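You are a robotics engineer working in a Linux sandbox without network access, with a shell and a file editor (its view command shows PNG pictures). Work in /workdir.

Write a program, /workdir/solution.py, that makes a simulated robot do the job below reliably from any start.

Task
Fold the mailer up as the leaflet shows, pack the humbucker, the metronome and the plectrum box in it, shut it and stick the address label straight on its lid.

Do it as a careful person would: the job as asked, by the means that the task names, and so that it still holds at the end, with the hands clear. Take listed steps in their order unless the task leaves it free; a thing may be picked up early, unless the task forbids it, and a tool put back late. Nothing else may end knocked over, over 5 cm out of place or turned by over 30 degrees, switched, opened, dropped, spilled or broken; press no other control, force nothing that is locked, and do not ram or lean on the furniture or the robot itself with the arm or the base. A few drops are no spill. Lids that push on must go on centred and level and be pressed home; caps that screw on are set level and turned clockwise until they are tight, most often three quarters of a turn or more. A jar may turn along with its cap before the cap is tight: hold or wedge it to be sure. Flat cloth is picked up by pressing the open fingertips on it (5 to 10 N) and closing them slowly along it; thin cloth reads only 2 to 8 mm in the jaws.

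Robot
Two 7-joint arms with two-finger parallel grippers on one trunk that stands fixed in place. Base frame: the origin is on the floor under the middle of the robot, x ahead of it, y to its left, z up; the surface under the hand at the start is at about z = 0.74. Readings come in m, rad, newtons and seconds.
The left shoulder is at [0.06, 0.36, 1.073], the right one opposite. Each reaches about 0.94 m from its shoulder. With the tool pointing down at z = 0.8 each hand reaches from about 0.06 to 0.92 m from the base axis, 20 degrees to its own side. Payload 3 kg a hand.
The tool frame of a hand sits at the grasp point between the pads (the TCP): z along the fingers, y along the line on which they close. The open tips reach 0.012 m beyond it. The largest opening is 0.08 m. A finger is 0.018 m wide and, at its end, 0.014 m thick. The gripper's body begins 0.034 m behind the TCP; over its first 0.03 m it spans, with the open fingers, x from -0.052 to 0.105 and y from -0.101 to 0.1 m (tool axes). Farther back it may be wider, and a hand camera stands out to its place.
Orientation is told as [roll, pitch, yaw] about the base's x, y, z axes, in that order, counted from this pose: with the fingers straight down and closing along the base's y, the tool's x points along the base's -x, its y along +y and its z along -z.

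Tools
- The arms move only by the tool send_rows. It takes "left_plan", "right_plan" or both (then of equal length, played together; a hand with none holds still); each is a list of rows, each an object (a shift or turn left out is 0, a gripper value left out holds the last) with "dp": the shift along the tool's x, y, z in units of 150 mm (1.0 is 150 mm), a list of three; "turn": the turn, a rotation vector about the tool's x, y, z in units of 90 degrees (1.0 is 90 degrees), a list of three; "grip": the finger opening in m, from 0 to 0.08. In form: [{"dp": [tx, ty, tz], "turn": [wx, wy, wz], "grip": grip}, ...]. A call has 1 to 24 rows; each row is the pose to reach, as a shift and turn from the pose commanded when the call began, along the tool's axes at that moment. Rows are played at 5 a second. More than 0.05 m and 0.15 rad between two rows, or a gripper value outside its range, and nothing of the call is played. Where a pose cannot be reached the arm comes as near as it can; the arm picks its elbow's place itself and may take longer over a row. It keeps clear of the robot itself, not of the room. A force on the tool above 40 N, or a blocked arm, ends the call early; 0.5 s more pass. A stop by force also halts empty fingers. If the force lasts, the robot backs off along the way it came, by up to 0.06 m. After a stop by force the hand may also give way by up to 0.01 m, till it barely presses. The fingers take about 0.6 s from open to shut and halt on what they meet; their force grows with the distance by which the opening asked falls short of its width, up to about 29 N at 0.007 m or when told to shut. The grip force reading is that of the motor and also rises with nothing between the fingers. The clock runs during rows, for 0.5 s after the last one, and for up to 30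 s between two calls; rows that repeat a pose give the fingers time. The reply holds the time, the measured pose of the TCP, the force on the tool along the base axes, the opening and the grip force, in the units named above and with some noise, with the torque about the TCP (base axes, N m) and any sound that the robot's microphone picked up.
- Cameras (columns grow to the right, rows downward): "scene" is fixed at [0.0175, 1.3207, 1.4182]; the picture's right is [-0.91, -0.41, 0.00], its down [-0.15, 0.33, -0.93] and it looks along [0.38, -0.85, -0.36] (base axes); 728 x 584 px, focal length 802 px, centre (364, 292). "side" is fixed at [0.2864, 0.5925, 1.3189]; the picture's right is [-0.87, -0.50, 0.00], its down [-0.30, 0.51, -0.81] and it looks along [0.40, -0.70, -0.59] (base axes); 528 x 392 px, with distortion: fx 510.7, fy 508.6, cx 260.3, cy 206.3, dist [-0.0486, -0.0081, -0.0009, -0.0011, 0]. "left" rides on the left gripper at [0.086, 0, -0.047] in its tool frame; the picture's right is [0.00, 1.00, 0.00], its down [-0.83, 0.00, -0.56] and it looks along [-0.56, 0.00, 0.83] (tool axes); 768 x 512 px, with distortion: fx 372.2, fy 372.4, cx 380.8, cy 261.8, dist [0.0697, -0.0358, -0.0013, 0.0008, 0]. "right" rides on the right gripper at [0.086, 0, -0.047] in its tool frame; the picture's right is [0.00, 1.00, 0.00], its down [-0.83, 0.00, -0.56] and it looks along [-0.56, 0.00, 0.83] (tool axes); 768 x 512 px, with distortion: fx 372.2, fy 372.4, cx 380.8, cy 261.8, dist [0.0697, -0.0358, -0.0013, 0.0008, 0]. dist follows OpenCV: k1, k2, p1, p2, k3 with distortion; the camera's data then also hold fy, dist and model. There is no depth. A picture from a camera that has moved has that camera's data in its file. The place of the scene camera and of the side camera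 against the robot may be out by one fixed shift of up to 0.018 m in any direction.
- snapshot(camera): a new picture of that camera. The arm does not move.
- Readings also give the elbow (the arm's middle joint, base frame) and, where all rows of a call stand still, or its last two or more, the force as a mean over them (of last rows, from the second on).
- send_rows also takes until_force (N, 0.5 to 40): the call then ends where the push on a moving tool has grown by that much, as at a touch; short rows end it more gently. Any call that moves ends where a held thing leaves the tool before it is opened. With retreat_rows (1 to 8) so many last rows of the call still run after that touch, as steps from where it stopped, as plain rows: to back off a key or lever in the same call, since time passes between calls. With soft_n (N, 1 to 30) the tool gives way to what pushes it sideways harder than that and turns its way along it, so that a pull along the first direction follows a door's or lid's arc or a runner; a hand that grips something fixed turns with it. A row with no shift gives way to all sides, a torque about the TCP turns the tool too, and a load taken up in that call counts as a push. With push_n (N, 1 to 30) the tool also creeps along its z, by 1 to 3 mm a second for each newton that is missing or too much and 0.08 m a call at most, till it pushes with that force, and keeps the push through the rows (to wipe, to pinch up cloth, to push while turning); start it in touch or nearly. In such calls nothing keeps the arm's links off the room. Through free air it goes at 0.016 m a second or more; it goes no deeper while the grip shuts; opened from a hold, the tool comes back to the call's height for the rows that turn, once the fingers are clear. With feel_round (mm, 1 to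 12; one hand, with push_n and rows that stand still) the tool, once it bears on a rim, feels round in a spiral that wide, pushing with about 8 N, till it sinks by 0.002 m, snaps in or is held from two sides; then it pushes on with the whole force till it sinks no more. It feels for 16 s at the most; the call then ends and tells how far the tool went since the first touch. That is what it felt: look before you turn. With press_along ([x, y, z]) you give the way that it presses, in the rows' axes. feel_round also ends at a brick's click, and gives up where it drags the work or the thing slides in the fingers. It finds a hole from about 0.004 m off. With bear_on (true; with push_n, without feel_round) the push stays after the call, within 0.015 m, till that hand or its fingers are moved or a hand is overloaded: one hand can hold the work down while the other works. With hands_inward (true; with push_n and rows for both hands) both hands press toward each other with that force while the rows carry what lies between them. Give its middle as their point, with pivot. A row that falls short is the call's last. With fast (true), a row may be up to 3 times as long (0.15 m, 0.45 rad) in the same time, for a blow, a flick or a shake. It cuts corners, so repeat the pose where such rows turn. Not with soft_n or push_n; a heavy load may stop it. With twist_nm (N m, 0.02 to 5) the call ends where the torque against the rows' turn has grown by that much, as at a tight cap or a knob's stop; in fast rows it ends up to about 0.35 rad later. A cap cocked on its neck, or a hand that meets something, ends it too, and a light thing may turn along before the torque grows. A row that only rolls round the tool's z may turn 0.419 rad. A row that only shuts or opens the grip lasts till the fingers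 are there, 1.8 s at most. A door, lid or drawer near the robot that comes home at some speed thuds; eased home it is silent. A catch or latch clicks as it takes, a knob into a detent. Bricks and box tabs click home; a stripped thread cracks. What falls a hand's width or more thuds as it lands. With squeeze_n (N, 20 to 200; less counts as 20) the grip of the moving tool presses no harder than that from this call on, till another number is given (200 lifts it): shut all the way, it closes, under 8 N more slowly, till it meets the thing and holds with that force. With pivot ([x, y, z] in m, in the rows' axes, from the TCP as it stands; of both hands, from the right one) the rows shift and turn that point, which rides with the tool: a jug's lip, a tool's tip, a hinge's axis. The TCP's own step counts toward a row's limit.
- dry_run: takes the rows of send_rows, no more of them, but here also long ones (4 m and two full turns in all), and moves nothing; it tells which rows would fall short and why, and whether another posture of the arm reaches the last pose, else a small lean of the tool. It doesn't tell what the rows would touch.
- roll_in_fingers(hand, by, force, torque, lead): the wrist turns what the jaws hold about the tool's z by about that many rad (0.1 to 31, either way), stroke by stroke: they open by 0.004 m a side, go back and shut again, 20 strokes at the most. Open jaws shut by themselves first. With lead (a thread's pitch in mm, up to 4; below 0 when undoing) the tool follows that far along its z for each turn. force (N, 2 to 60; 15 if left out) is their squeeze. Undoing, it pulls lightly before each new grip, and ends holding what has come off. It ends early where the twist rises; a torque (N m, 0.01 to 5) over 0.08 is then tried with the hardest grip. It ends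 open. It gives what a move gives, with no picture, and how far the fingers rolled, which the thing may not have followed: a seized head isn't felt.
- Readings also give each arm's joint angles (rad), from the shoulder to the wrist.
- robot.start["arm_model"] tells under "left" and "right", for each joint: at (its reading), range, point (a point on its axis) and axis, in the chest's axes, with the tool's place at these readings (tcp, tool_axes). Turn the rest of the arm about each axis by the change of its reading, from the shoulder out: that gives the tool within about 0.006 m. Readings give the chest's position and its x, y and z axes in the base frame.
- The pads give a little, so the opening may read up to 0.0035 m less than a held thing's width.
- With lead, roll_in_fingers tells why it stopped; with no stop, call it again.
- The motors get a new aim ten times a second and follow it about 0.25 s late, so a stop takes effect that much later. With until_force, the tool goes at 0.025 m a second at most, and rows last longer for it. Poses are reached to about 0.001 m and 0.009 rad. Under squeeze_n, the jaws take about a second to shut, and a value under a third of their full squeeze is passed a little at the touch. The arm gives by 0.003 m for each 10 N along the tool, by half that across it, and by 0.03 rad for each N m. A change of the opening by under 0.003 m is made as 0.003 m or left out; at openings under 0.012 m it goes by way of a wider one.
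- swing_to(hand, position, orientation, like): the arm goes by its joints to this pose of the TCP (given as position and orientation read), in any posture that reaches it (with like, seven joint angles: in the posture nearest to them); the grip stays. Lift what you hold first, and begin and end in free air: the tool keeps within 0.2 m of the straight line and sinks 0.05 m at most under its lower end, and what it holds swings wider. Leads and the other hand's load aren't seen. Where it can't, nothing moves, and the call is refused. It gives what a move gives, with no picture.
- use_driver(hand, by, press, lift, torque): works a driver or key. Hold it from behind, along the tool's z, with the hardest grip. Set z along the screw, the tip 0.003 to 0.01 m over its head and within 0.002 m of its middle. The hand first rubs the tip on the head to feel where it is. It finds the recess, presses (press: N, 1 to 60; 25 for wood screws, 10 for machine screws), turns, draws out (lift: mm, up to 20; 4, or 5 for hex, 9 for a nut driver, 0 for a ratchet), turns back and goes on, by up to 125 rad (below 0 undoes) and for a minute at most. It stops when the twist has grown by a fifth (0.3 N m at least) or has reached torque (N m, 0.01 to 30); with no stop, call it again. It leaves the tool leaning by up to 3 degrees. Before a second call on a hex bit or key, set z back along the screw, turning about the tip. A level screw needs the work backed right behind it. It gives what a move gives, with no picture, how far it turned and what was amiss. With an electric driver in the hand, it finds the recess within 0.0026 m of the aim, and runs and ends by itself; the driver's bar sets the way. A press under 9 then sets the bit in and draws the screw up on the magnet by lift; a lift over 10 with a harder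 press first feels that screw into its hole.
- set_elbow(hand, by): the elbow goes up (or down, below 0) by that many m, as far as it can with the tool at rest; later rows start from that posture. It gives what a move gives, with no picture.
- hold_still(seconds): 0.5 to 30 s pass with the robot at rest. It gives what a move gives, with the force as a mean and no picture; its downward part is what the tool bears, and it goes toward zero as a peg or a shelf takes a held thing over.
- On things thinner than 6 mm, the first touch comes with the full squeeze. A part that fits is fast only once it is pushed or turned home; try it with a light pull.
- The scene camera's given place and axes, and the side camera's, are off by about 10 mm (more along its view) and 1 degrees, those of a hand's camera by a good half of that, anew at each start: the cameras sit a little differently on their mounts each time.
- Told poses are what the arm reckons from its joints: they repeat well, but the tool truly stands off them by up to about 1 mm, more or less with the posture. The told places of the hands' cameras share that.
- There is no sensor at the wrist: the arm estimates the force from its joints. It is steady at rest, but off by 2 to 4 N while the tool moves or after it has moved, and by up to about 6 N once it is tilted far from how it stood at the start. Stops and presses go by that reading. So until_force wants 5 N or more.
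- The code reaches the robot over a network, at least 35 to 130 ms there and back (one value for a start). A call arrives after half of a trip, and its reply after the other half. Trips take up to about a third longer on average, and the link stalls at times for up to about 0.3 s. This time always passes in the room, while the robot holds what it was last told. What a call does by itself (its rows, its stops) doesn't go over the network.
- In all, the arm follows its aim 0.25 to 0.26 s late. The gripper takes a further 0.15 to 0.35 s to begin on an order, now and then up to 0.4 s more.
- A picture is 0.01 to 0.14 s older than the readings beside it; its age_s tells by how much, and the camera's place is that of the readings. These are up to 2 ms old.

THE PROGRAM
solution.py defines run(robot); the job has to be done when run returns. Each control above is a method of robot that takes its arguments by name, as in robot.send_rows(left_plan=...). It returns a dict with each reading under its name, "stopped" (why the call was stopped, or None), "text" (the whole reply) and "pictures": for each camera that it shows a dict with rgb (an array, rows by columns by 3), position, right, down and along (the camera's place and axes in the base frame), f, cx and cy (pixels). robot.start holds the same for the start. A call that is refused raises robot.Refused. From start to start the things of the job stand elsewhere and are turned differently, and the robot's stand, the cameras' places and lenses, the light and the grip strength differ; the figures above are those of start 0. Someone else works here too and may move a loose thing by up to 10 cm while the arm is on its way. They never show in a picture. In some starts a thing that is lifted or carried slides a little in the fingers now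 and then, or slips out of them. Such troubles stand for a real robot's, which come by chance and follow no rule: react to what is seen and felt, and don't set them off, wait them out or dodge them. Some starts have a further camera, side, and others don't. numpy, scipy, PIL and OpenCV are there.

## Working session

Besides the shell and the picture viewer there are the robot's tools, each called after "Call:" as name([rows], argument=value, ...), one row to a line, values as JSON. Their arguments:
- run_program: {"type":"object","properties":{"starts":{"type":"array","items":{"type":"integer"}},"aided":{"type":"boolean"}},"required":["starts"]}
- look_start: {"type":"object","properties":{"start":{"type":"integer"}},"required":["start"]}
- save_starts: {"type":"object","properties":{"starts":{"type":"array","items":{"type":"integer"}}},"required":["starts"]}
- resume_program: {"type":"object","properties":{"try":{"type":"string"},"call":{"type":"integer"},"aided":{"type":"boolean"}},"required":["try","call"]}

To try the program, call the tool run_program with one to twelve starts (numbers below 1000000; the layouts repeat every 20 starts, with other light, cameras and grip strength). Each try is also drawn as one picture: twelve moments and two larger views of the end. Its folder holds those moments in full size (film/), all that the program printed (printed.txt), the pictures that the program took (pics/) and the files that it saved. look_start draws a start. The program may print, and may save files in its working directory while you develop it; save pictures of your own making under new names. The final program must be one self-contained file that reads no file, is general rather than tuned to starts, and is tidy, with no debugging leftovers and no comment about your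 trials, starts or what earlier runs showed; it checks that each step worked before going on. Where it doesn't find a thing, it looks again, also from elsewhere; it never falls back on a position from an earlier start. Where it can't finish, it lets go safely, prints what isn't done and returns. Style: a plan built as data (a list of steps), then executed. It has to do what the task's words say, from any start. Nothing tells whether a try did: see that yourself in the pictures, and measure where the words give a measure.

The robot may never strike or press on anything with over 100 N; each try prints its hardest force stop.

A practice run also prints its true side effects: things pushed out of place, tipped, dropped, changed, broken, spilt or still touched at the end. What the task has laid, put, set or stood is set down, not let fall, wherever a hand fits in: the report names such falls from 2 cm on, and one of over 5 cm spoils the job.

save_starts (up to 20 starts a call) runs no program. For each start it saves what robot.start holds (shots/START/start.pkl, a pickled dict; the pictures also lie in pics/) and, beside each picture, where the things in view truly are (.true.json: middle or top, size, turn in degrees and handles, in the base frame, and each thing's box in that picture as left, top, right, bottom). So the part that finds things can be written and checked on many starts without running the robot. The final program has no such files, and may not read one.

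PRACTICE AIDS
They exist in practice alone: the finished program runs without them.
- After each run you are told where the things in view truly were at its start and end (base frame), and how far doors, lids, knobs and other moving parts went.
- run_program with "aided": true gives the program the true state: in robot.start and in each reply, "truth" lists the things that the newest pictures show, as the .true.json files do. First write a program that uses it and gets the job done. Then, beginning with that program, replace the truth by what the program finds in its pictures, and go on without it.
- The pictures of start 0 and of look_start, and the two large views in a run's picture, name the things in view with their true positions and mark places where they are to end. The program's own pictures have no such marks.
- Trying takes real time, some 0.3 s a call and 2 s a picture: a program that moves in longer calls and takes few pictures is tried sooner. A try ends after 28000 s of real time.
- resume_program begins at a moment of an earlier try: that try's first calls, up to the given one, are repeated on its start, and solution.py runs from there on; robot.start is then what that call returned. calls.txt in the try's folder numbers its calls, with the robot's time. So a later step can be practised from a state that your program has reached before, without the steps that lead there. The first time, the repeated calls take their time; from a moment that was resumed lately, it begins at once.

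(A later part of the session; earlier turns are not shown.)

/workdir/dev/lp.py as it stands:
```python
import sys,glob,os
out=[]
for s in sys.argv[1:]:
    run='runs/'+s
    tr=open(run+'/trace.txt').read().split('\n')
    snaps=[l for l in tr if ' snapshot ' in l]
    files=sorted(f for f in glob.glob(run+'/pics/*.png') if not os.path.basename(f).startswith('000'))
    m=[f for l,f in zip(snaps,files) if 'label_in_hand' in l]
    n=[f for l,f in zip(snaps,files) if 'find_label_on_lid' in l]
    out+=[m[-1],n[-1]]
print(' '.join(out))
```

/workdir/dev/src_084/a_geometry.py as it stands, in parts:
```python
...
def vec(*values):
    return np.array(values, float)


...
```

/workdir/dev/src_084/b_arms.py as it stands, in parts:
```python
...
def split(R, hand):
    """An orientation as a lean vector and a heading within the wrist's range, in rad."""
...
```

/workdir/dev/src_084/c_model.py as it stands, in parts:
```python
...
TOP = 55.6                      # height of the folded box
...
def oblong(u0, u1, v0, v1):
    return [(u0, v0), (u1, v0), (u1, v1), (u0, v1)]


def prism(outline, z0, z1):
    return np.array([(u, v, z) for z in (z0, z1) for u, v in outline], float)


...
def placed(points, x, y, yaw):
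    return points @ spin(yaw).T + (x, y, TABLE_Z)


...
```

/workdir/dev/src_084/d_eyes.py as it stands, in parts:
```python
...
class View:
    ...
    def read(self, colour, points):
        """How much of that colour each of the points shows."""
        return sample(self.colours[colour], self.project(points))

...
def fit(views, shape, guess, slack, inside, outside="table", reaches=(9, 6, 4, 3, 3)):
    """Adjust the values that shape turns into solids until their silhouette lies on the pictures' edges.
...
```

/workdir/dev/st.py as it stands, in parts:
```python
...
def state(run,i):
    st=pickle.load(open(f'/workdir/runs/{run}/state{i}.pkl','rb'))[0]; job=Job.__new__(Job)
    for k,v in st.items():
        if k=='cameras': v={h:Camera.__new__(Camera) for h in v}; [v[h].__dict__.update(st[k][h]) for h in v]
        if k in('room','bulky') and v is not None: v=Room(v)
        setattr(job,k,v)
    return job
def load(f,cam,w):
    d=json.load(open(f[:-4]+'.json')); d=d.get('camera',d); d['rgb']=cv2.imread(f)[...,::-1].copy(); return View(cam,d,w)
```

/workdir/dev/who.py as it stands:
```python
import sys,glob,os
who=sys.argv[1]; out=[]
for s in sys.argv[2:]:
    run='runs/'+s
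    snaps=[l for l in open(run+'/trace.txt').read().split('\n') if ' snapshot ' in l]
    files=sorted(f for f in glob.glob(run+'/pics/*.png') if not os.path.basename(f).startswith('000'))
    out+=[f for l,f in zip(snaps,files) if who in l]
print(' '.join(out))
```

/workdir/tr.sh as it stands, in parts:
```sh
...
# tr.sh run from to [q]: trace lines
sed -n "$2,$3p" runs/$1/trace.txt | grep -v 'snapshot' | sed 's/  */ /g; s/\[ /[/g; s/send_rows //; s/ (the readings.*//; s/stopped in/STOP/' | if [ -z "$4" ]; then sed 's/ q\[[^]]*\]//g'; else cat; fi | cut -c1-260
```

View /workdir/v/m.png

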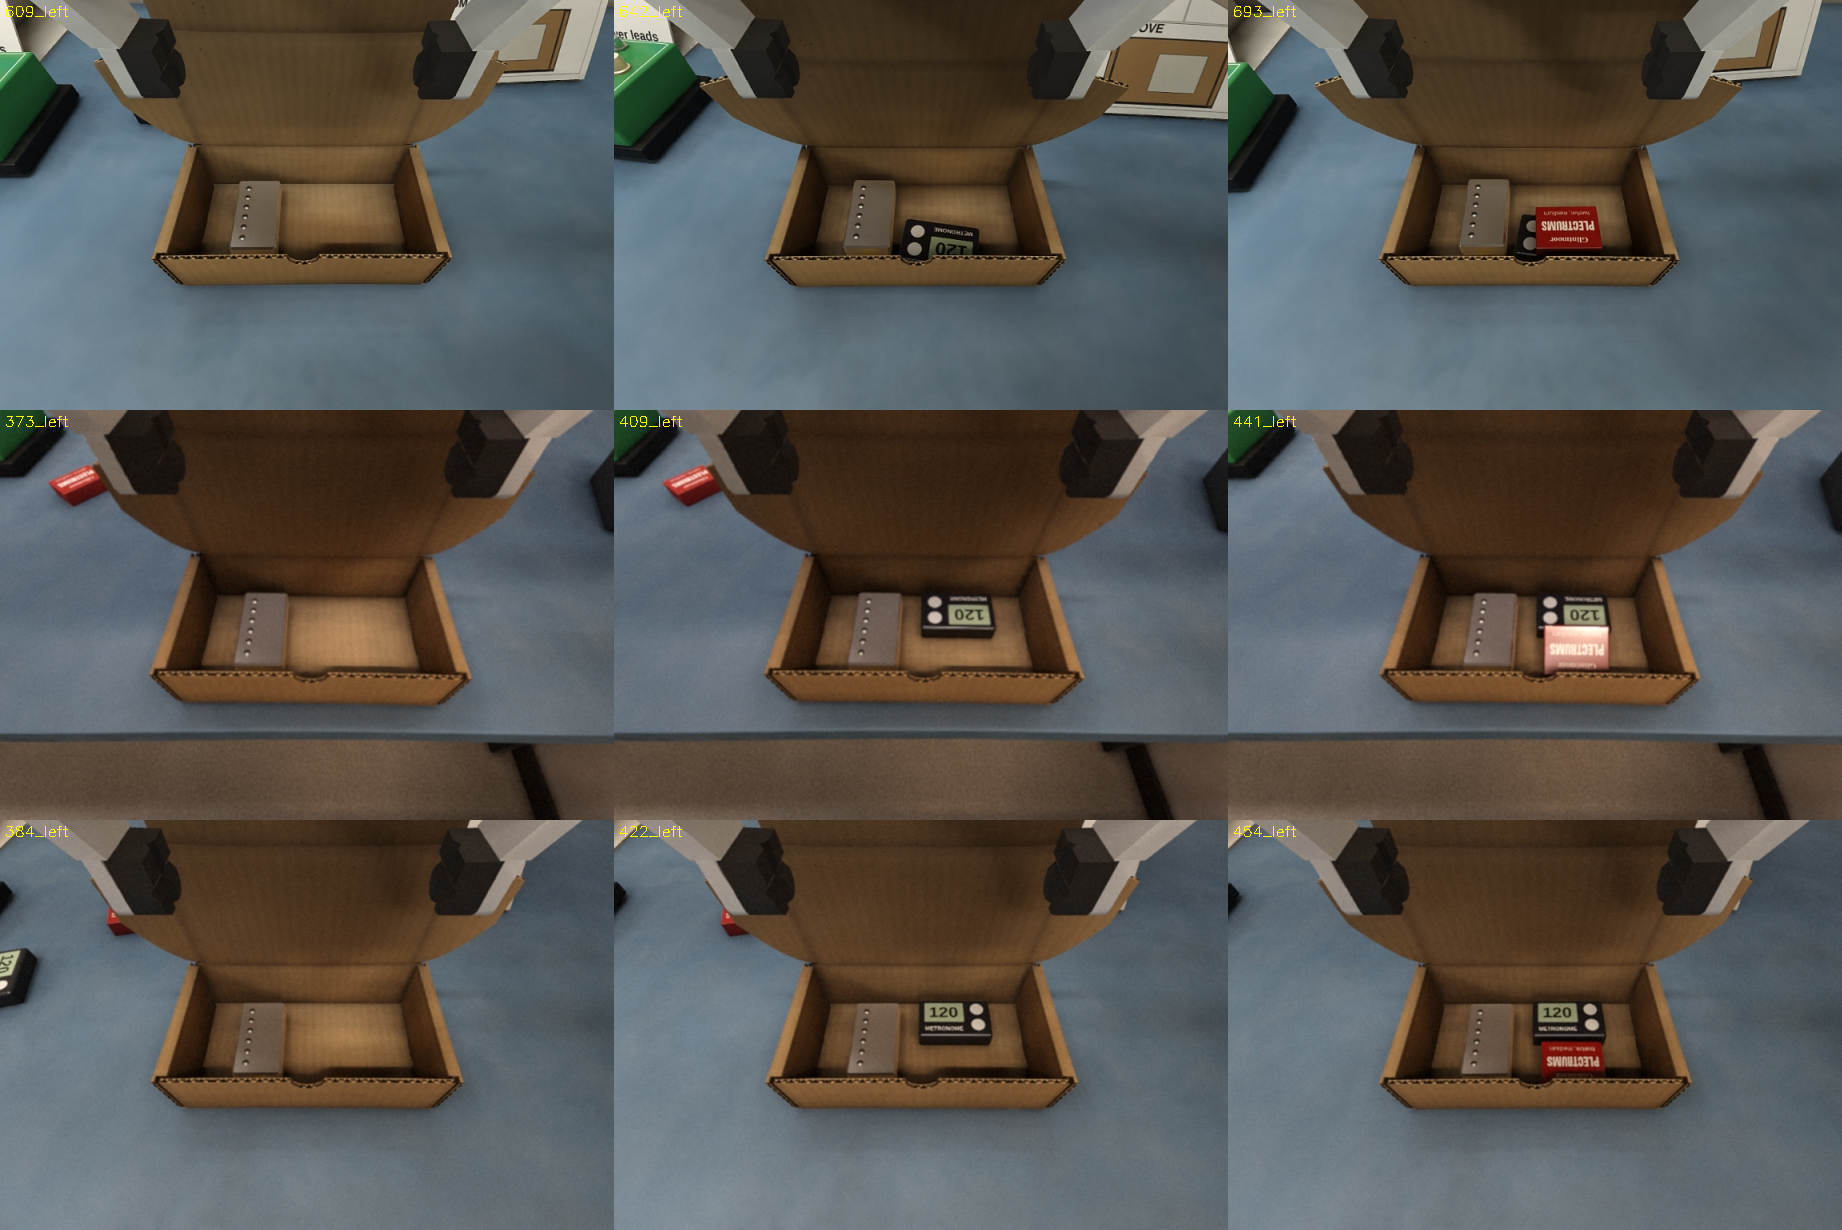

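```bash
cd /workdir; cat dev/st.py; cat > /tmp/a.py <<'E'
exec(open('/workdir/dev/st.py').read())
import matplotlib
E
grep -n "^HAND\b" -A3 src/c_model.py; cat src/c_model.py | sed -n 60,97p; sed -n '559,567p' runs/084_start205/trace.txt | sed 's/R p.*//' | cut -c1-200; python dev/mont.py v/m.png 3 0.8 $(python dev/who.py glance 084_start205) $(python dev/who.py pack/fetch 084_start205)
```

```text
import sys,glob,json,pickle,re; sys.path.insert(0,'/workdir/dev'); from picat import pics
exec(''.join(open(f).read() for f in sorted(glob.glob('/workdir/src/[a-j]_*.py'))))
np.set_printoptions(precision=1,suppress=True,linewidth=200)
def state(run,i):
    st=pickle.load(open(f'/workdir/runs/{run}/state{i}.pkl','rb'))[0]; job=Job.__new__(Job)
    for k,v in st.items():
        if k=='cameras': v={h:Camera.__new__(Camera) for h in v}; [v[h].__dict__.update(st[k][h]) for h in v]
        if k in('room','bulky') and v is not None: v=Room(v)
        setattr(job,k,v)
    return job
def load(f,cam,w):
    d=json.load(open(f[:-4]+'.json')); d=d.get('camera',d); d['rgb']=cv2.imread(f)[...,::-1].copy(); return View(cam,d,w)
95:HAND = fringe([block(64, 202, 0, 0), prism(oblong(-52, 105, -20, 20), 0, 0)], 1, count=60)   # seen from above
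96-
97-
        Q = turn(axis, angles.get(name, 0))
        R, shift = moves[name] = R @ Q, shift + R @ (point - Q @ point)
        solids.append(corners @ R.T + shift)
    return solids


def block(length, width, z0, z1):
    return prism(oblong(-length / 2, length / 2, -width / 2, width / 2), z0, z1)


def morph(mask, operation, size):
    return cv2.morphologyEx(np.uint8(mask), operation, np.ones((size, size), np.uint8)) > 0


def fringe(solids, margin, z=0, count=40):
    """Points at height z round the solids' footprint, that far outside it (inside, below 0)."""
    canvas = np.zeros((800, 800), np.uint8)
    for solid in solids:
        cv2.fillConvexPoly(canvas, cv2.convexHull(np.int32(solid[:, :2] + 400.5)), 1)
    canvas = np.uint8(morph(canvas, cv2.MORPH_CLOSE, 7))
    disc = cv2.getStructuringElement(cv2.MORPH_ELLIPSE, (2 * abs(margin) + 1,) * 2)
    canvas = (cv2.dilate if margin > 0 else cv2.erode)(canvas, disc)
    line = max(cv2.findContours(canvas, cv2.RETR_EXTERNAL, cv2.CHAIN_APPROX_NONE)[0], key=len)[:, 0] - 400
    return np.insert(line[np.linspace(0, len(line), count, endpoint=False).astype(int)] * 1.0, 2, z, 1)


def placed(points, x, y, yaw):
    return points @ spin(yaw).T + (x, y, TABLE_Z)


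def mailer_at(place, angles):
    return [placed(solid, *place) for solid in folded(angles)]


FEEDER = prism(oblong(-62, 62, -8, 112), 0, FEEDER_TOP)           # in the frame of the label that it holds out
HAND = fringe([block(64, 202, 0, 0), prism(oblong(-52, 105, -20, 20), 0, 0)], 1, count=60)   # seen from above


559 snapshot pack/fetch/carry/pick/sight/views_from/view t=912.1 L p[658.8 220.  921.6] F[-1.5 -0.3  0.1] w79.8 q[0.57, 0.4, -0.36, 1.96, 0.19, 0.82, -0.02] 
560 send_rows pack/fetch/carry/pick t=913.7 L p[653.2 220.3 789. ] F[-0.6 -1.1 -1.6] w79.8 q[0.5, 0.65, -0.26, 1.96, 0.29, 0.57, -0.08] 
561 send_rows pack/fetch/carry/pick t=916.6 L p[652.6 220.6 756.7] F[ 0.3 -0.1 -0.9] w79.8 q[0.48, 0.72, -0.23, 1.94, 0.31, 0.52, -0.1] 
562 send_rows pack/fetch/carry/pick/grip t=918.3 L p[652.7 220.6 756.9] F[ 0.6  0.3 -1. ] w63.3 q[0.48, 0.72, -0.23, 1.94, 0.31, 0.52, -0.1] 
563 send_rows pack/fetch/carry t=919.7 L p[653.  220.6 787.9] F[-0.2 -1.8 -1.3] w63.3 q[0.49, 0.65, -0.26, 1.96, 0.29, 0.56, -0.08] 
564 send_rows pack/fetch/carry t=922.6 L p[468.2 341.2 788.5] F[ 2.  -1.6 -1.2] w63.3 q[0.7, 0.33, -0.52, 2.64, 0.66, 0.27, 0.78] 
565 send_rows pack/fetch/carry t=925.5 L p[475.4 275.1 788.1] F[-0.1  0.9  0.1] w63.3 q[0.54, 0.31, -0.26, 2.62, 0.37, 0.24, -0.07] 
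566 snapshot pack/glance/view t=925.5 L p[475.4 275.1 788.1] F[-0.1  0.9  0.1] w63.3 q[0.54, 0.31, -0.26, 2.62, 0.37, 0.24, -0.07] 
567 send_rows pack t=929.4 L p[493.   30.8 824.3] F[-1.8  0.1 -0.4] w63.3 q[0.93, 0.42, -0.26, 2.24, 0.22, 0.5, 0.5] 
```

View /workdir/v/m.png

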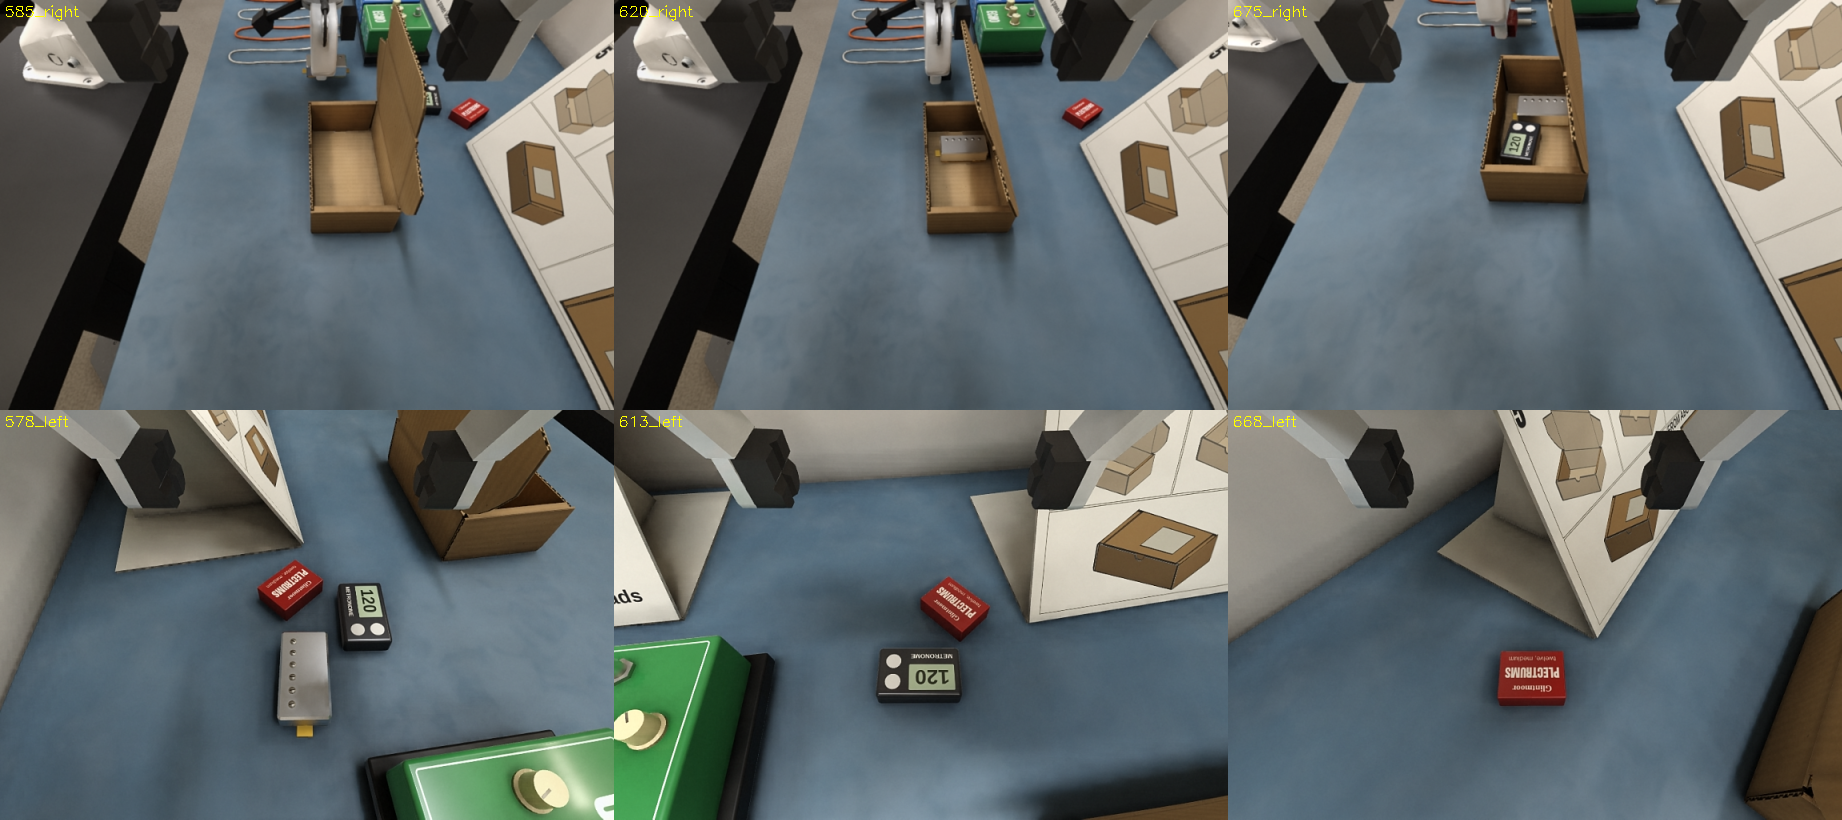

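```bash
cd /workdir; for s in 201 203 216; do echo $s; grep " pack t=\|push_back\|pack/grip" runs/084_start$s/trace.txt | sed 's/  */ /g; s/\[ /[/g; s/send_rows //; s/ (the readings.*//; s/stopped in/STOP/; s/ q\[[^]]*\]//g; s/ R p[^w]*w[0-9.]*//; s/t=[0-9.]* //' | cut -c1-110 | tail -17; grep -A1 "== 9\|== 10\|== 11" runs/084_start$s/printed.txt | grep "^   mailer" | cut -c1-50; done; cat src/d_eyes.py | sed -n '/^def grid/,/^def /p;/^def find_item/,$p'
```

```text
201
340 pack L p[508.4 32.4 823.5] F[-2.1 -0.3 0. ] w63.4 
341 pack L p[514.7 32.7 762.5] F[-0.6 0.6 1.6] w63.4 
342 pack/grip L p[514.6 32.7 762.6] F[-0.6 0.7 1.9] w68.4 
343 pack L p[513.9 32.3 777.3] F[0.8 0.8 -0.4] w68.4 
344 pack L p[490.3 32.9 832.9] F[1.3 -0.5 0.9] w68.4 
345 pack/push_back L p[486. 33. 811.6] F[-0.1 1.4 1.7] w30.4 
346 pack/push_back L p[485.6 33.2 764.3] F[0.4 0.2 2.3] w30.4 
347 pack/push_back L p[513.5 32.1 764.8] F[-1.6 0. 1. ] w30.4 
348 pack/push_back L p[504.8 32.7 811.8] F[0.8 1. 0.7] w30.4 
349 pack/push_back L p[489.8 33.2 832.9] F[0.7 0.2 0.4] w30.4 
350 pack L p[475.6 61.1 931.2] F[0.5 0.2 -0.5] w80.0 
376 pack L p[498.8 32.4 823.5] F[-0.5 -0.1 0.6] w48.8 
377 pack L p[499.8 32.3 778. ] F[1.7 -0.6 1.6] w48.8 STOP row 12 (left hand): the force on the tool changed by
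378 pack/grip L p[499.4 32.3 778. ] F[1.5 -0.9 1. ] w53.8 
379 pack L p[497.5 31.9 793.3] F[1.3 0.7 -0.1] w53.8 
380 pack L p[490.2 31.9 833.5] F[0.6 1.2 -0.8] w53.8 
381 pack L p[475.9 60.9 932.3] F[0.5 1.6 -1.4] w79.8 
   mailer [520.9  60.3 -90.5] l6/nan bw89/nan fw93
   mailer [520.9  60.  -90.5] l6/nan bw89/nan fw93
   mailer [520.9  60.3 -90.5] l6/nan bw89/nan fw93
203
355 pack L p[498.7 31. 824.9] F[0.5 0.1 -0.1] w63.4 
356 pack L p[505.2 31.1 764.3] F[1.3 -0.8 -0.1] w63.4 
357 pack/grip L p[505. 30.8 764.2] F[1.1 -0.7 0.3] w68.4 
358 pack L p[503.4 30.9 779.6] F[0.9 -0.9 0.3] w68.4 
359 pack L p[481. 31.5 834.4] F[1.3 -0.7 0.4] w68.4 
360 pack/push_back L p[476.2 31. 812.6] F[1.3 0.2 1.3] w30.4 
361 pack/push_back L p[476.6 31. 766.1] F[-0.1 -0.3 1.3] w30.4 
362 pack/push_back L p[504.4 31. 765.5] F[-0.2 -1.4 0.8] w30.4 
363 pack/push_back L p[495.8 31.1 812.7] F[0.6 -0.3 -1.5] w30.4 
364 pack/push_back L p[481.2 31.8 835. ] F[1.5 0.4 -0.7] w30.4 
365 pack L p[466. 59.6 933. ] F[0.6 -0.8 -0.4] w80.0 
391 pack L p[489.7 30.4 824.3] F[0.1 -0.3 -0.1] w48.6 
392 pack L p[490. 30.2 763.7] F[0.2 -1.2 0.1] w48.6 
393 pack/grip L p[490. 30.2 763.8] F[0.2 -1.1 0.3] w53.6 
394 pack L p[488. 30.8 778.9] F[0.1 -0.5 -0.6] w53.6 
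395 pack L p[481.5 31.1 833.9] F[1.3 0.1 0. ] w53.6 
396 pack L p[466.4 59.6 931.7] F[1. 0.6 0.5] w79.6 
   mailer [511.6  58.9 -90.5] l5/nan bw89/nan fw93
   mailer [511.5  59.  -90.5] l5/nan bw89/nan fw93
216
441 pack L p[498.3 34.6 824.2] F[-1.3 0.8 0.1] w63.4 
442 pack L p[504.4 35.2 764. ] F[0.9 -0.1 1.7] w63.4 
443 pack/grip L p[504. 35. 764.] F[0.6 0.1 1.7] w68.5 
444 pack L p[503.5 34.7 779.1] F[0.8 0.1 -0.1] w68.5 
445 pack L p[480. 35. 834.9] F[0.8 2.5 -0.6] w68.5 
446 pack/push_back L p[475.8 34.5 812.7] F[-0.3 0.5 0.1] w30.4 
447 pack/push_back L p[475.6 34.5 765.7] F[-0.7 1.5 -0.4] w30.4 
448 pack/push_back L p[503. 35.3 765.8] F[-0.8 0.4 -0.1] w30.4 
449 pack/push_back L p[495.3 35.3 813. ] F[0.6 2. -0.3] w30.4 
450 pack/push_back L p[479.8 35. 834.9] F[1.9 1.4 0.5] w30.4 
451 pack L p[465. 62.6 932.1] F[0.8 1. -1.7] w79.7 
477 pack L p[488.9 33.9 823.9] F[-0.4 1.3 0.4] w48.6 
478 pack L p[489.3 34.1 763. ] F[0.2 0.4 -0.3] w48.6 
479 pack/grip L p[489.3 34.1 763.1] F[0.2 0.3 -0.1] w53.6 
480 pack L p[487.9 33.5 778.5] F[0. 1.6 -2.4] w53.6 
481 pack L p[481.6 34.3 834.3] F[2.2 1.1 -0.7] w53.6 
482 pack L p[465.9 62.5 932. ] F[0.6 2.2 0.5] w79.7 
   mailer [510.8  62.  -90.3] l5/nan bw90/nan fw93
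   mailer [510.9  62.2 -90.3] l5/nan bw90/nan fw93
   mailer [510.8  62.5 -90.3] l5/nan bw89/nan fw93
def grid(centre, reach, step):
    axes = [c + s * np.arange(-int(r / s), int(r / s) + 1) for c, r, s in zip(centre, reach, step)]
    return np.stack(np.meshgrid(*axes), -1).reshape(-1, 3).astype(float)


def locate(views, probes, centre, reach, step):
def find_item(views, name, centre, reach):
    """The item's place if it shows within reach of centre, else None."""
    item = ITEMS[name]
    solid = block(*item.shown)
    probes = [("thing", fringe([solid], -4, 16, 16)), ("ground", fringe([solid], 14, 10, 16)),
              (item.colour, block(*item.mark, 17, 17)[:4])]
    if item.colour != "green":
        probes.append(("not green", fringe([solid], -12, 17, 12)))
    place, score = locate(views, probes, (*centre, 0), (*reach, 89), (10, 10, 20))
    place, share = max((fit(views, lambda place: [placed(solid, *place)], place + (0, 0, yaw), (15, 15, 25),
                            "thing", "ground") for yaw in (0, 90)), key=lambda result: result[1])
    return place if score > 0.5 and share > 0.55 else None


def find_label(views, centre, reach, z, behind=()):
    """The place of the label lying at height z if it shows within reach of centre, else None."""
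    solid = block(*LABEL, z - 0.2, z)
    probes = [("white", fringe([solid], -4, z, 16)), ("not white", fringe([solid], 10, z, 16)), *behind]
    place, score = locate(views, probes, centre, reach, (10, 10, 15))
    place, share = fit(views, lambda place: [placed(solid, *place)], place, (15, 15, 25), "white", "not white")
    return place if score > 0.45 and share > 0.55 else None


def find_edge(views):
    """How far ahead the table begins. Only cameras above the table see its edge without its side."""
    x, y = np.meshgrid(np.arange(150, 560, 0.5), np.arange(-420, 420, 10.0))
    points = np.stack([x, y, np.full_like(x, TABLE_Z)], -1)
    starts = []
    for view in views:
        table, other = view.read("table", points) > 0.5, view.read("seen", points) - view.read("ground", points) > 0.5
        for on, off in zip(table, other):
            i = np.argmax(np.convolve(on, np.ones(30))[29:] == 30)
            if i > 20 and off[i - 20:i - 4].all() and x[0, i] < view.place[0] - 20:
                starts.append(x[0, i])
    if len(starts) < 10:
        raise Trouble("the table's edge is not in sight")
    starts = vec(*starts)
    near = np.abs(starts[:, None] - starts) < 4
    return np.median(starts[near[near.sum(1).argmax()]])
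```

```bash
cd /workdir; grep -n "FEEDER_TOP =\|FEEDER_TOP," src/c_model.py; for r in runs/07[4-9]_* runs/08[0-4]_*; do grep "peel_label" $r/trace.txt 2>/dev/null | sed 's/  */ /g; s/\[ /[/g; s/send_rows //; s/ (the readings.*//; s/stopped in/STOP/; s/ q\[[^]]*\]//g; s/L p[^R]*R/R/; s/stick_label.peel_label//; s/t=[0-9.]* //; s/(right hand).*//' | awk -v r=$r 'NR%6==2||NR%6==3||/STOP/{printf "%s | ", $0} END{if(NR)print r}' | cut -c1-330; done; python dev/mont.py v/m.png 3 0.8 $(python dev/who.py sight_label 084_start206 084_start208 084_start203)
```

```text
15:FEEDER_TOP = 76.0
638 hold_still /sight_label/swing/wait R p[593.5 -276.8 929.9] F[1.6 -0.2 -2.2] w79.7  | 639 /sight_label/swing R p[593.5 -276.7 929.9] F[0.9 0.1 -2.4] w79.7  | 644  R p[578. -329. 846.8] F[1. 2.9 -1.8] w79.8  | 645  R p[551.6 -310.2 840.3] F[-0.8 -0.1 11.9] w0.3  | runs/074_start71
590 hold_still /sight_label/swing/wait R p[675.9 -251.5 929.9] F[2.5 1.2 1. ] w80.0  | 591 /sight_label/swing R p[675.9 -251.5 929.9] F[2.5 1.2 1.1] w80.0  | 596  R p[657.9 -306.6 847.1] F[1.1 1.4 1.5] w80.0  | 597  R p[627.6 -297.8 839.9] F[-1.7 -2. 11. ] w0.2  | runs/075_start100
654 hold_still /sight_label/swing/wait R p[572.7 -296.6 929.9] F[-2.4 1.4 1.2] w79.7  | 655 /sight_label/swing R p[572.9 -297.8 929.8] F[-3.1 2. 0.4] w79.7  | 660  R p[556.2 -352. 847.1] F[-3.1 1.3 0.4] w79.9  | 661  R p[528.6 -335.3 840. ] F[-6.5 0.1 11.6] w0.3  | runs/075_start104
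625 hold_still /sight_label/swing/wait R p[504.3 -300.8 929.4] F[0.7 1. 1.1] w80.1  | 626 /sight_label/swing R p[503.4 -301.2 930.6] F[1.7 0.8 -0.6] w80.1  | 631  R p[487.4 -372.9 847.5] F[-0.7 -0.1 -0.5] w80.1  | 632  R p[459.7 -388.5 836.1] F[1. 0.6 1.1] w0.3  | runs/075_start106
706 hold_still /sight_label/swing/wait R p[601.7 -279.4 929.6] F[-1.5 -0.1 -0.9] w80.1  | 707 /sight_label/swing R p[601.7 -279.1 930.3] F[-0.5 -0.1 -0.4] w80.1  | 712  R p[586.1 -347.3 846.7] F[-0.5 0.6 -1.8] w80.1  | 713  R p[564. -359.8 837.9] F[-1.2 1.4 4.9] w8.0 STOP row 15  | 734 hold_still /sight_label/wait R p[602.3 -279
605 hold_still /sight_label/swing/wait R p[511. -343.4 929.9] F[0.7 -1.4 -1.3] w79.8  | 606 /sight_label/swing R p[511. -343.4 929.8] F[0.7 -1.4 -1.3] w79.8  | 611  R p[494.6 -415.6 846.7] F[-2. -3.3 -0.4] w79.8  | 612  R p[468.6 -434.4 835.9] F[-2.4 -3.1 0.8] w0.3  | runs/075_start108
591 hold_still /sight_label/swing/wait R p[607.1 -310.7 929.6] F[0.9 0.2 1. ] w79.5  | 592 /sight_label/swing R p[606.9 -310.1 929.6] F[0.6 -1.1 0.4] w79.5  | 597  R p[592.6 -379.2 847. ] F[1.5 -0.3 0.8] w79.5  | 598  R p[564.5 -397.2 839.7] F[-0.5 -4.8 10.2] w0.3  | runs/075_start112
647 hold_still /sight_label/swing/wait R p[500. -266.8 929.9] F[-4.8 -1.4 0.6] w80.1  | 648 /sight_label/swing R p[500. -266.8 929.9] F[-4.8 -1.4 0.5] w80.1  | 653  R p[448.9 -324.3 846.5] F[-3.5 -1.7 0.7] w80.1  | 654  R p[417.6 -316.8 840.1] F[-5. -5.2 15.2] w0.3  | runs/075_start115
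631 hold_still /sight_label/swing/wait R p[670.4 -230. 930.1] F[-2. 1.4 1.1] w79.9  | 632 /sight_label/swing R p[670.4 -230. 930. ] F[-1.8 1.3 1. ] w79.9  | 637  R p[652.1 -290.9 846.7] F[-2.6 1.6 0.4] w79.9  | 638  R p[621. -290.6 840.1] F[-5.7 -2. 11.7] w0.3  | runs/076_start109
709 hold_still /sight_label/swing/wait R p[633.9 -219.2 930.2] F[-3.6 0.3 -2. ] w80.0  | 710 /sight_label/swing R p[633.9 -219.2 930.2] F[-3.7 0.3 -2.4] w80.0  | 715  R p[617.6 -275.8 847.3] F[-4.3 -0.5 -3.2] w80.0  | 716  R p[586.7 -267.1 840.3] F[-6.9 -3.7 10.3] w0.4  | runs/076_start113
588 hold_still /sight_label/swing/wait R p[637.8 -307.3 929.3] F[-0.6 0.5 -1.4] w79.9  | 589 /sight_label/swing R p[638.1 -307.3 930.4] F[-0.4 0.2 -0.4] w79.9  | 594  R p[619.6 -364. 847.4] F[-0.8 0.9 0.3] w79.9  | 595  R p[588.8 -354.7 836.3] F[-2.6 1.7 0.2] w0.3  | runs/076_start114
619 hold_still /sight_label/swing/wait R p[499.7 -297.4 930. ] F[-0.8 0.8 -1.4] w79.7  | 620 /sight_label/swing R p[499.8 -297.4 930. ] F[-0.7 0.8 -1.4] w79.7  | 625  R p[389.2 -364. 846.9] F[-2.5 -0.6 -1.9] w79.8  | 626  R p[356. -369.8 837.3] F[-4.2 -1.7 10.1] w0.4  | runs/076_start119
575 hold_still /sight_label/swing/wait R p[500.1 -246.1 930.2] F[0.3 0.8 0.6] w80.0  | 576 /sight_label/swing R p[500.1 -246.1 930.2] F[0.4 0.9 0.6] w80.0  | 581  R p[446.7 -306.3 846. ] F[-0.9 -1.6 -0.7] w80.0  | 582  R p[414.4 -304.5 840. ] F[-5.9 -5.3 20.7] w0.2  | runs/076_start138
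551 hold_still /sight_label/swing/wait R p[692.9 -250.6 930. ] F[-2. 1. -0.2] w80.0  | 552 /sight_label/swing R p[692.9 -250.6 930. ] F[-1.9 0.9 -0.2] w80.0  | 557  R p[678.5 -305.8 847. ] F[-2.4 2. -2. ] w80.0  | 558  R p[648.5 -292.6 838.7] F[-2.3 2. 6. ] w0.2  | 579 hold_still /sight_label/swing/wait R p[696.1 -251.9 930.3] F
586 hold_still /sight_label/swing/wait R p[712. -226.1 930.5] F[-5.4 0.2 1.9] w79.9  | 587 /sight_label/swing R p[711.9 -226.1 929.4] F[-4.2 0.1 1.7] w79.9  | 592  R p[694.3 -290.7 846.5] F[-4.4 -1.8 2.5] w79.9  | 593  R p[662.6 -295. 835.1] F[-4.2 1.7 2.3] w0.3  | runs/078_start102
681 hold_still /sight_label/swing/wait R p[592.2 -275.9 929.7] F[-1.1 0.2 -1.3] w80.1  | 682 /sight_label/swing R p[591.2 -275.4 930. ] F[-0.3 0.3 -1.6] w80.1  | 687  R p[576.2 -328.3 846.6] F[-3.7 -1.3 -2.1] w80.1  | 688  R p[550. -310.7 836.1] F[0.6 -3.2 -0.3] w0.3  | runs/078_start111
647 hold_still /sight_label/swing/wait R p[500.3 -182.2 930.1] F[-0.5 -2. 1.3] w80.0  | 648 /sight_label/swing R p[500.1 -182.1 930.1] F[-0.7 -2. 0.6] w80.0  | 653  R p[445.8 -242.7 846.9] F[-2.7 -0.7 2.3] w80.0  | 654  R p[413.7 -242.7 840.2] F[-5.8 -4.7 17.9] w0.4  | runs/078_start116
602 hold_still /sight_label/swing/wait R p[656. -293. 929.6] F[-0.3 1.1 0.2] w80.1  | 603 /sight_label/swing R p[655.4 -291.4 930.8] F[-0.7 0.3 -0.4] w80.1  | 608  R p[639.7 -345.8 847.4] F[-1. 0.1 -0.7] w80.1  | 609  R p[610.6 -331.7 840. ] F[-4.3 1.3 8.9] w0.3  | runs/078_start117
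568 hold_still /sight_label/swing/wait R p[608. -308.3 929.6] F[0.2 1.8 0.8] w79.7  | 569 /sight_label/swing R p[608.3 -309.6 929.6] F[0.1 1.2 0.6] w79.7  | 574  R p[592.7 -379.9 846.7] F[-0.3 -0.3 -1. ] w79.7  | 575  R p[564.4 -396.4 837.5] F[-2.7 0.1 3.4] w0.3  | runs/078_start132
610 hold_still /sight_label/swing/wait R p[500. -246.7 929.8] F[0.4 0.9 0.8] w79.8  | 611 /sight_label/swing R p[499.7 -246.8 929.6] F[0.7 0.6 0.6] w79.8  | 616  R p[447.4 -306.4 846.6] F[-1.2 0.6 -0.5] w79.8  | 617  R p[414.6 -304. 839.9] F[-4.2 -1.4 15.7] w0.2  | runs/078_start138
552  R p[678.2 -308.5 847.1] F[-2.1 1.9 -0.4] w80.0  | 553  R p[648.5 -295.5 838.4] F[-1.4 4.1 4.1] w0.3  | runs/084_start201
566  R p[478.2 -315.1 846.5] F[-0.1 -0.6 -1.8] w80.0  | 567  R p[446. -311.7 835.6] F[0.1 -1. -0.6] w0.3  | runs/084_start203
568  R p[487.8 -372.9 846.4] F[-0.3 2.1 -1.8] w79.7  | 569  R p[461. -386. 838.2] F[-3.1 1.9 3.3] w0.3 STOP row 15  | 607  R p[487.4 -374.8 886.5] F[-1.1 1.5 -1.8] w0.3  | 608  R p[499.5 -320.4 930.4] F[0.4 1.3 -2.1] w0.3  | runs/084_start206
605  R p[494.7 -415.9 846.7] F[-0.5 -0.4 2.9] w79.9  | 606  R p[471.3 -430.2 839.9] F[-2.3 -0.4 11.8] w0.0 STOP row 14  | 642  R p[473.3 -429.6 840.3] F[-3.8 -0.6 5.3] w0.0 STOP row 15  | 677  R p[499.2 -411. 847.2] F[-0.6 -0.3 1.7] w79.9  | 678  R p[473.2 -428.3 840.2] F[-1.6 -1.8 12.1] w0.0  | runs/084_start208
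633  R p[639.7 -324.3 846.4] F[-0.5 -1.2 -1.6] w80.0  | 634  R p[609.5 -335.6 837.9] F[0.9 -1.8 5.9] w0.3  | runs/084_start210
653  R p[445.1 -241.9 846.7] F[0. 0.6 -1.5] w79.7  | 654  R p[413.2 -241.4 839.7] F[-2.8 -4.2 17.7] w0.1  | runs/084_start216
```

View /workdir/v/m.png

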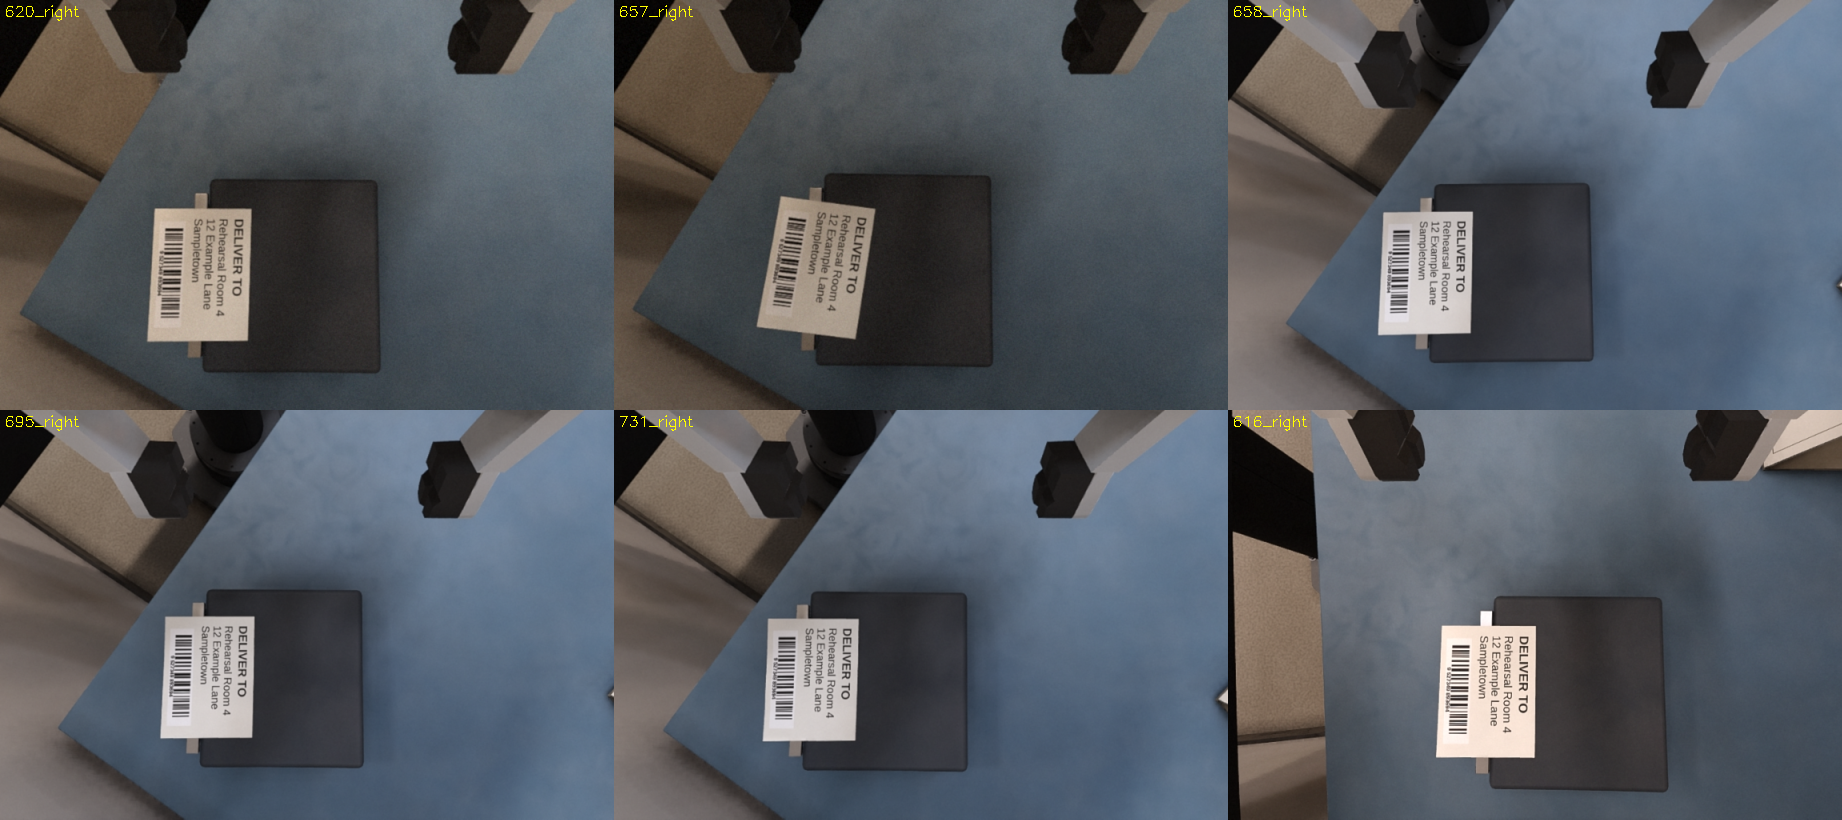

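```bash
cd /workdir; sed -n '/^def fit(/,/^def /p' src/d_eyes.py; cat > /tmp/a.py <<'E'
exec(open('/workdir/dev/st.py').read())
import subprocess
for s in (201,203,208,216,210,206):
    run=f'084_start{s}'; job=state(run,17)
    files=subprocess.run(['python','dev/who.py','label_in_hand',run],capture_output=True,text=True).stdout.split()
    meant=[vec(*map(float,m.split())) for m in re.findall(r'meant \[([^\]]*)\]',open(f'runs/{run}/printed.txt').read())]
    for f,m in zip(files,meant):
        v=load(f,job.cameras['right'],0)
        solid = prism(oblong(-40, 40, -10, 30), TOP, TOP + 0.5)
        a,sa=fit([v], lambda p: [placed(solid, *p)], m,(10, 10, 15), "white", "not white", (45, 24, 12, 6, 4))
        def sol(p):
            q=solid.copy(); q[:,2]+=p[3]*(q[:,1]+30)/60+p[4]*(q[:,0]-40)/80
            return [placed(q,*p[:3])]
        b,sb=fit([v], sol, (*m,0,0),(10, 10, 15,6,6), "white", "not white", (45, 24, 12, 6, 4))
        def sol2(p):
            q=solid.copy(); q[:,2]+=p[3]*(q[:,1]+30)/60
            return [placed(q,*p[:3])]
        c,sc=fit([v], sol2, (*m,0),(10, 10, 15,6), "white", "not white", (45, 24, 12, 6, 4))
        print(s,a-m,round(sa,2),'|',b-(*m,0,0),round(sb,2),'|',c-(*m,0),round(sc,2))
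E
python /tmp/a.py
```

```text
def fit(views, shape, guess, slack, inside, outside="table", reaches=(9, 6, 4, 3, 3)):
    """Adjust the values that shape turns into solids until their silhouette lies on the pictures' edges.

    Gives the values and the share of the silhouette that lies on an edge.
    """
    values = guess = vec(*guess)
    for reach in reaches:
        solids = shape(values)
        matches = [view.edges(solids, inside, outside, reach) for view in views]

        def gaps(values):
            corners = np.vstack(shape(values))
            return np.concatenate([((view.project(along(corners, rows)) - edges) * rows[:, 3:]).sum(1)
                                   for view, (rows, edges) in zip(views, matches)])

        def misfit(values):
            gap = gaps(values)
            return np.append(0.3 * gap / (1 + (3 * gap / reach) ** 2) ** 0.375, (values - guess) / slack)

        values = least_squares(misfit, values, x_scale=slack, max_nfev=12).x
    solids = shape(values)
    return values, np.sum(np.abs(gaps(values)) < 2) / max(sum(len(view.outline(solids)) for view in views), 1)


def find_mailer(views, centre, reach, angles):
201 [ 1.4 -0.2  1.5] 0.58 | [ 3.5 -0.9  0.4 -9.  10.6] 0.66 | [ 1.8 -0.5  1.5 -2.5] 0.62
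203 [-2.1 -0.1  0.1] 0.61 | [-0.5 -0.5 -0.9 -5.6  8.1] 0.64 | [-2.7  0.3  0.1  3.8] 0.68
208 [-1.6 -0.4  0.1] 0.62 | [-0.9 -1.1 -0.3 -5.9 10.4] 0.67 | [-1.5 -0.6  0.1 -1.3] 0.62
216 [-1.6  0.4  0.6] 0.64 | [-1.8  0.7  0.6  2.3  0.5] 0.7 | [-1.8  0.7  0.6  2.6] 0.68
210 [ 0.8 -3.4  4.3] 0.58 | [ 2.2 -3.8  3.3 -6.2 11.6] 0.63 | [ 0.8 -3.5  4.3 -0.5] 0.59
210 [ 0.4 -3.8  4. ] 0.6 | [ 1.7 -4.3  3.1 -5.7 11.5] 0.62 | [-0.1 -3.3  4.1  4.7] 0.56
206 [ 0.6 -4.9  3.7] 0.54 | [ 2.2 -5.   2.5 -3.2  8.9] 0.59 | [-0.7 -4.1  3.9  6.6] 0.52
206 [ 0.9 -4.1  3.1] 0.55 | [-0.9 -3.3  3.8  7.1 -4.1] 0.6 | [-0.8 -3.1  3.4  8.3] 0.58
```

```bash
cd /workdir; python - <<'E'
import cv2,subprocess,numpy as np
fs=subprocess.run('python dev/lp.py 084_start201 084_start203 084_start208 084_start216 084_start210 084_start206',shell=True,capture_output=True,text=True).stdout.split()[::2]
ims=[]
for f in fs:
    im=cv2.resize(cv2.imread(f)[60:260,300:500],None,fx=3,fy=3,interpolation=cv2.INTER_CUBIC); cv2.putText(im,f.split('/')[1],(5,590),0,0.7,(0,0,255),2); ims.append(im)
cv2.imwrite('v/m.png',np.vstack([np.hstack(ims[:3]),np.hstack(ims[3:])]))
E
```

```text
(no output)
```

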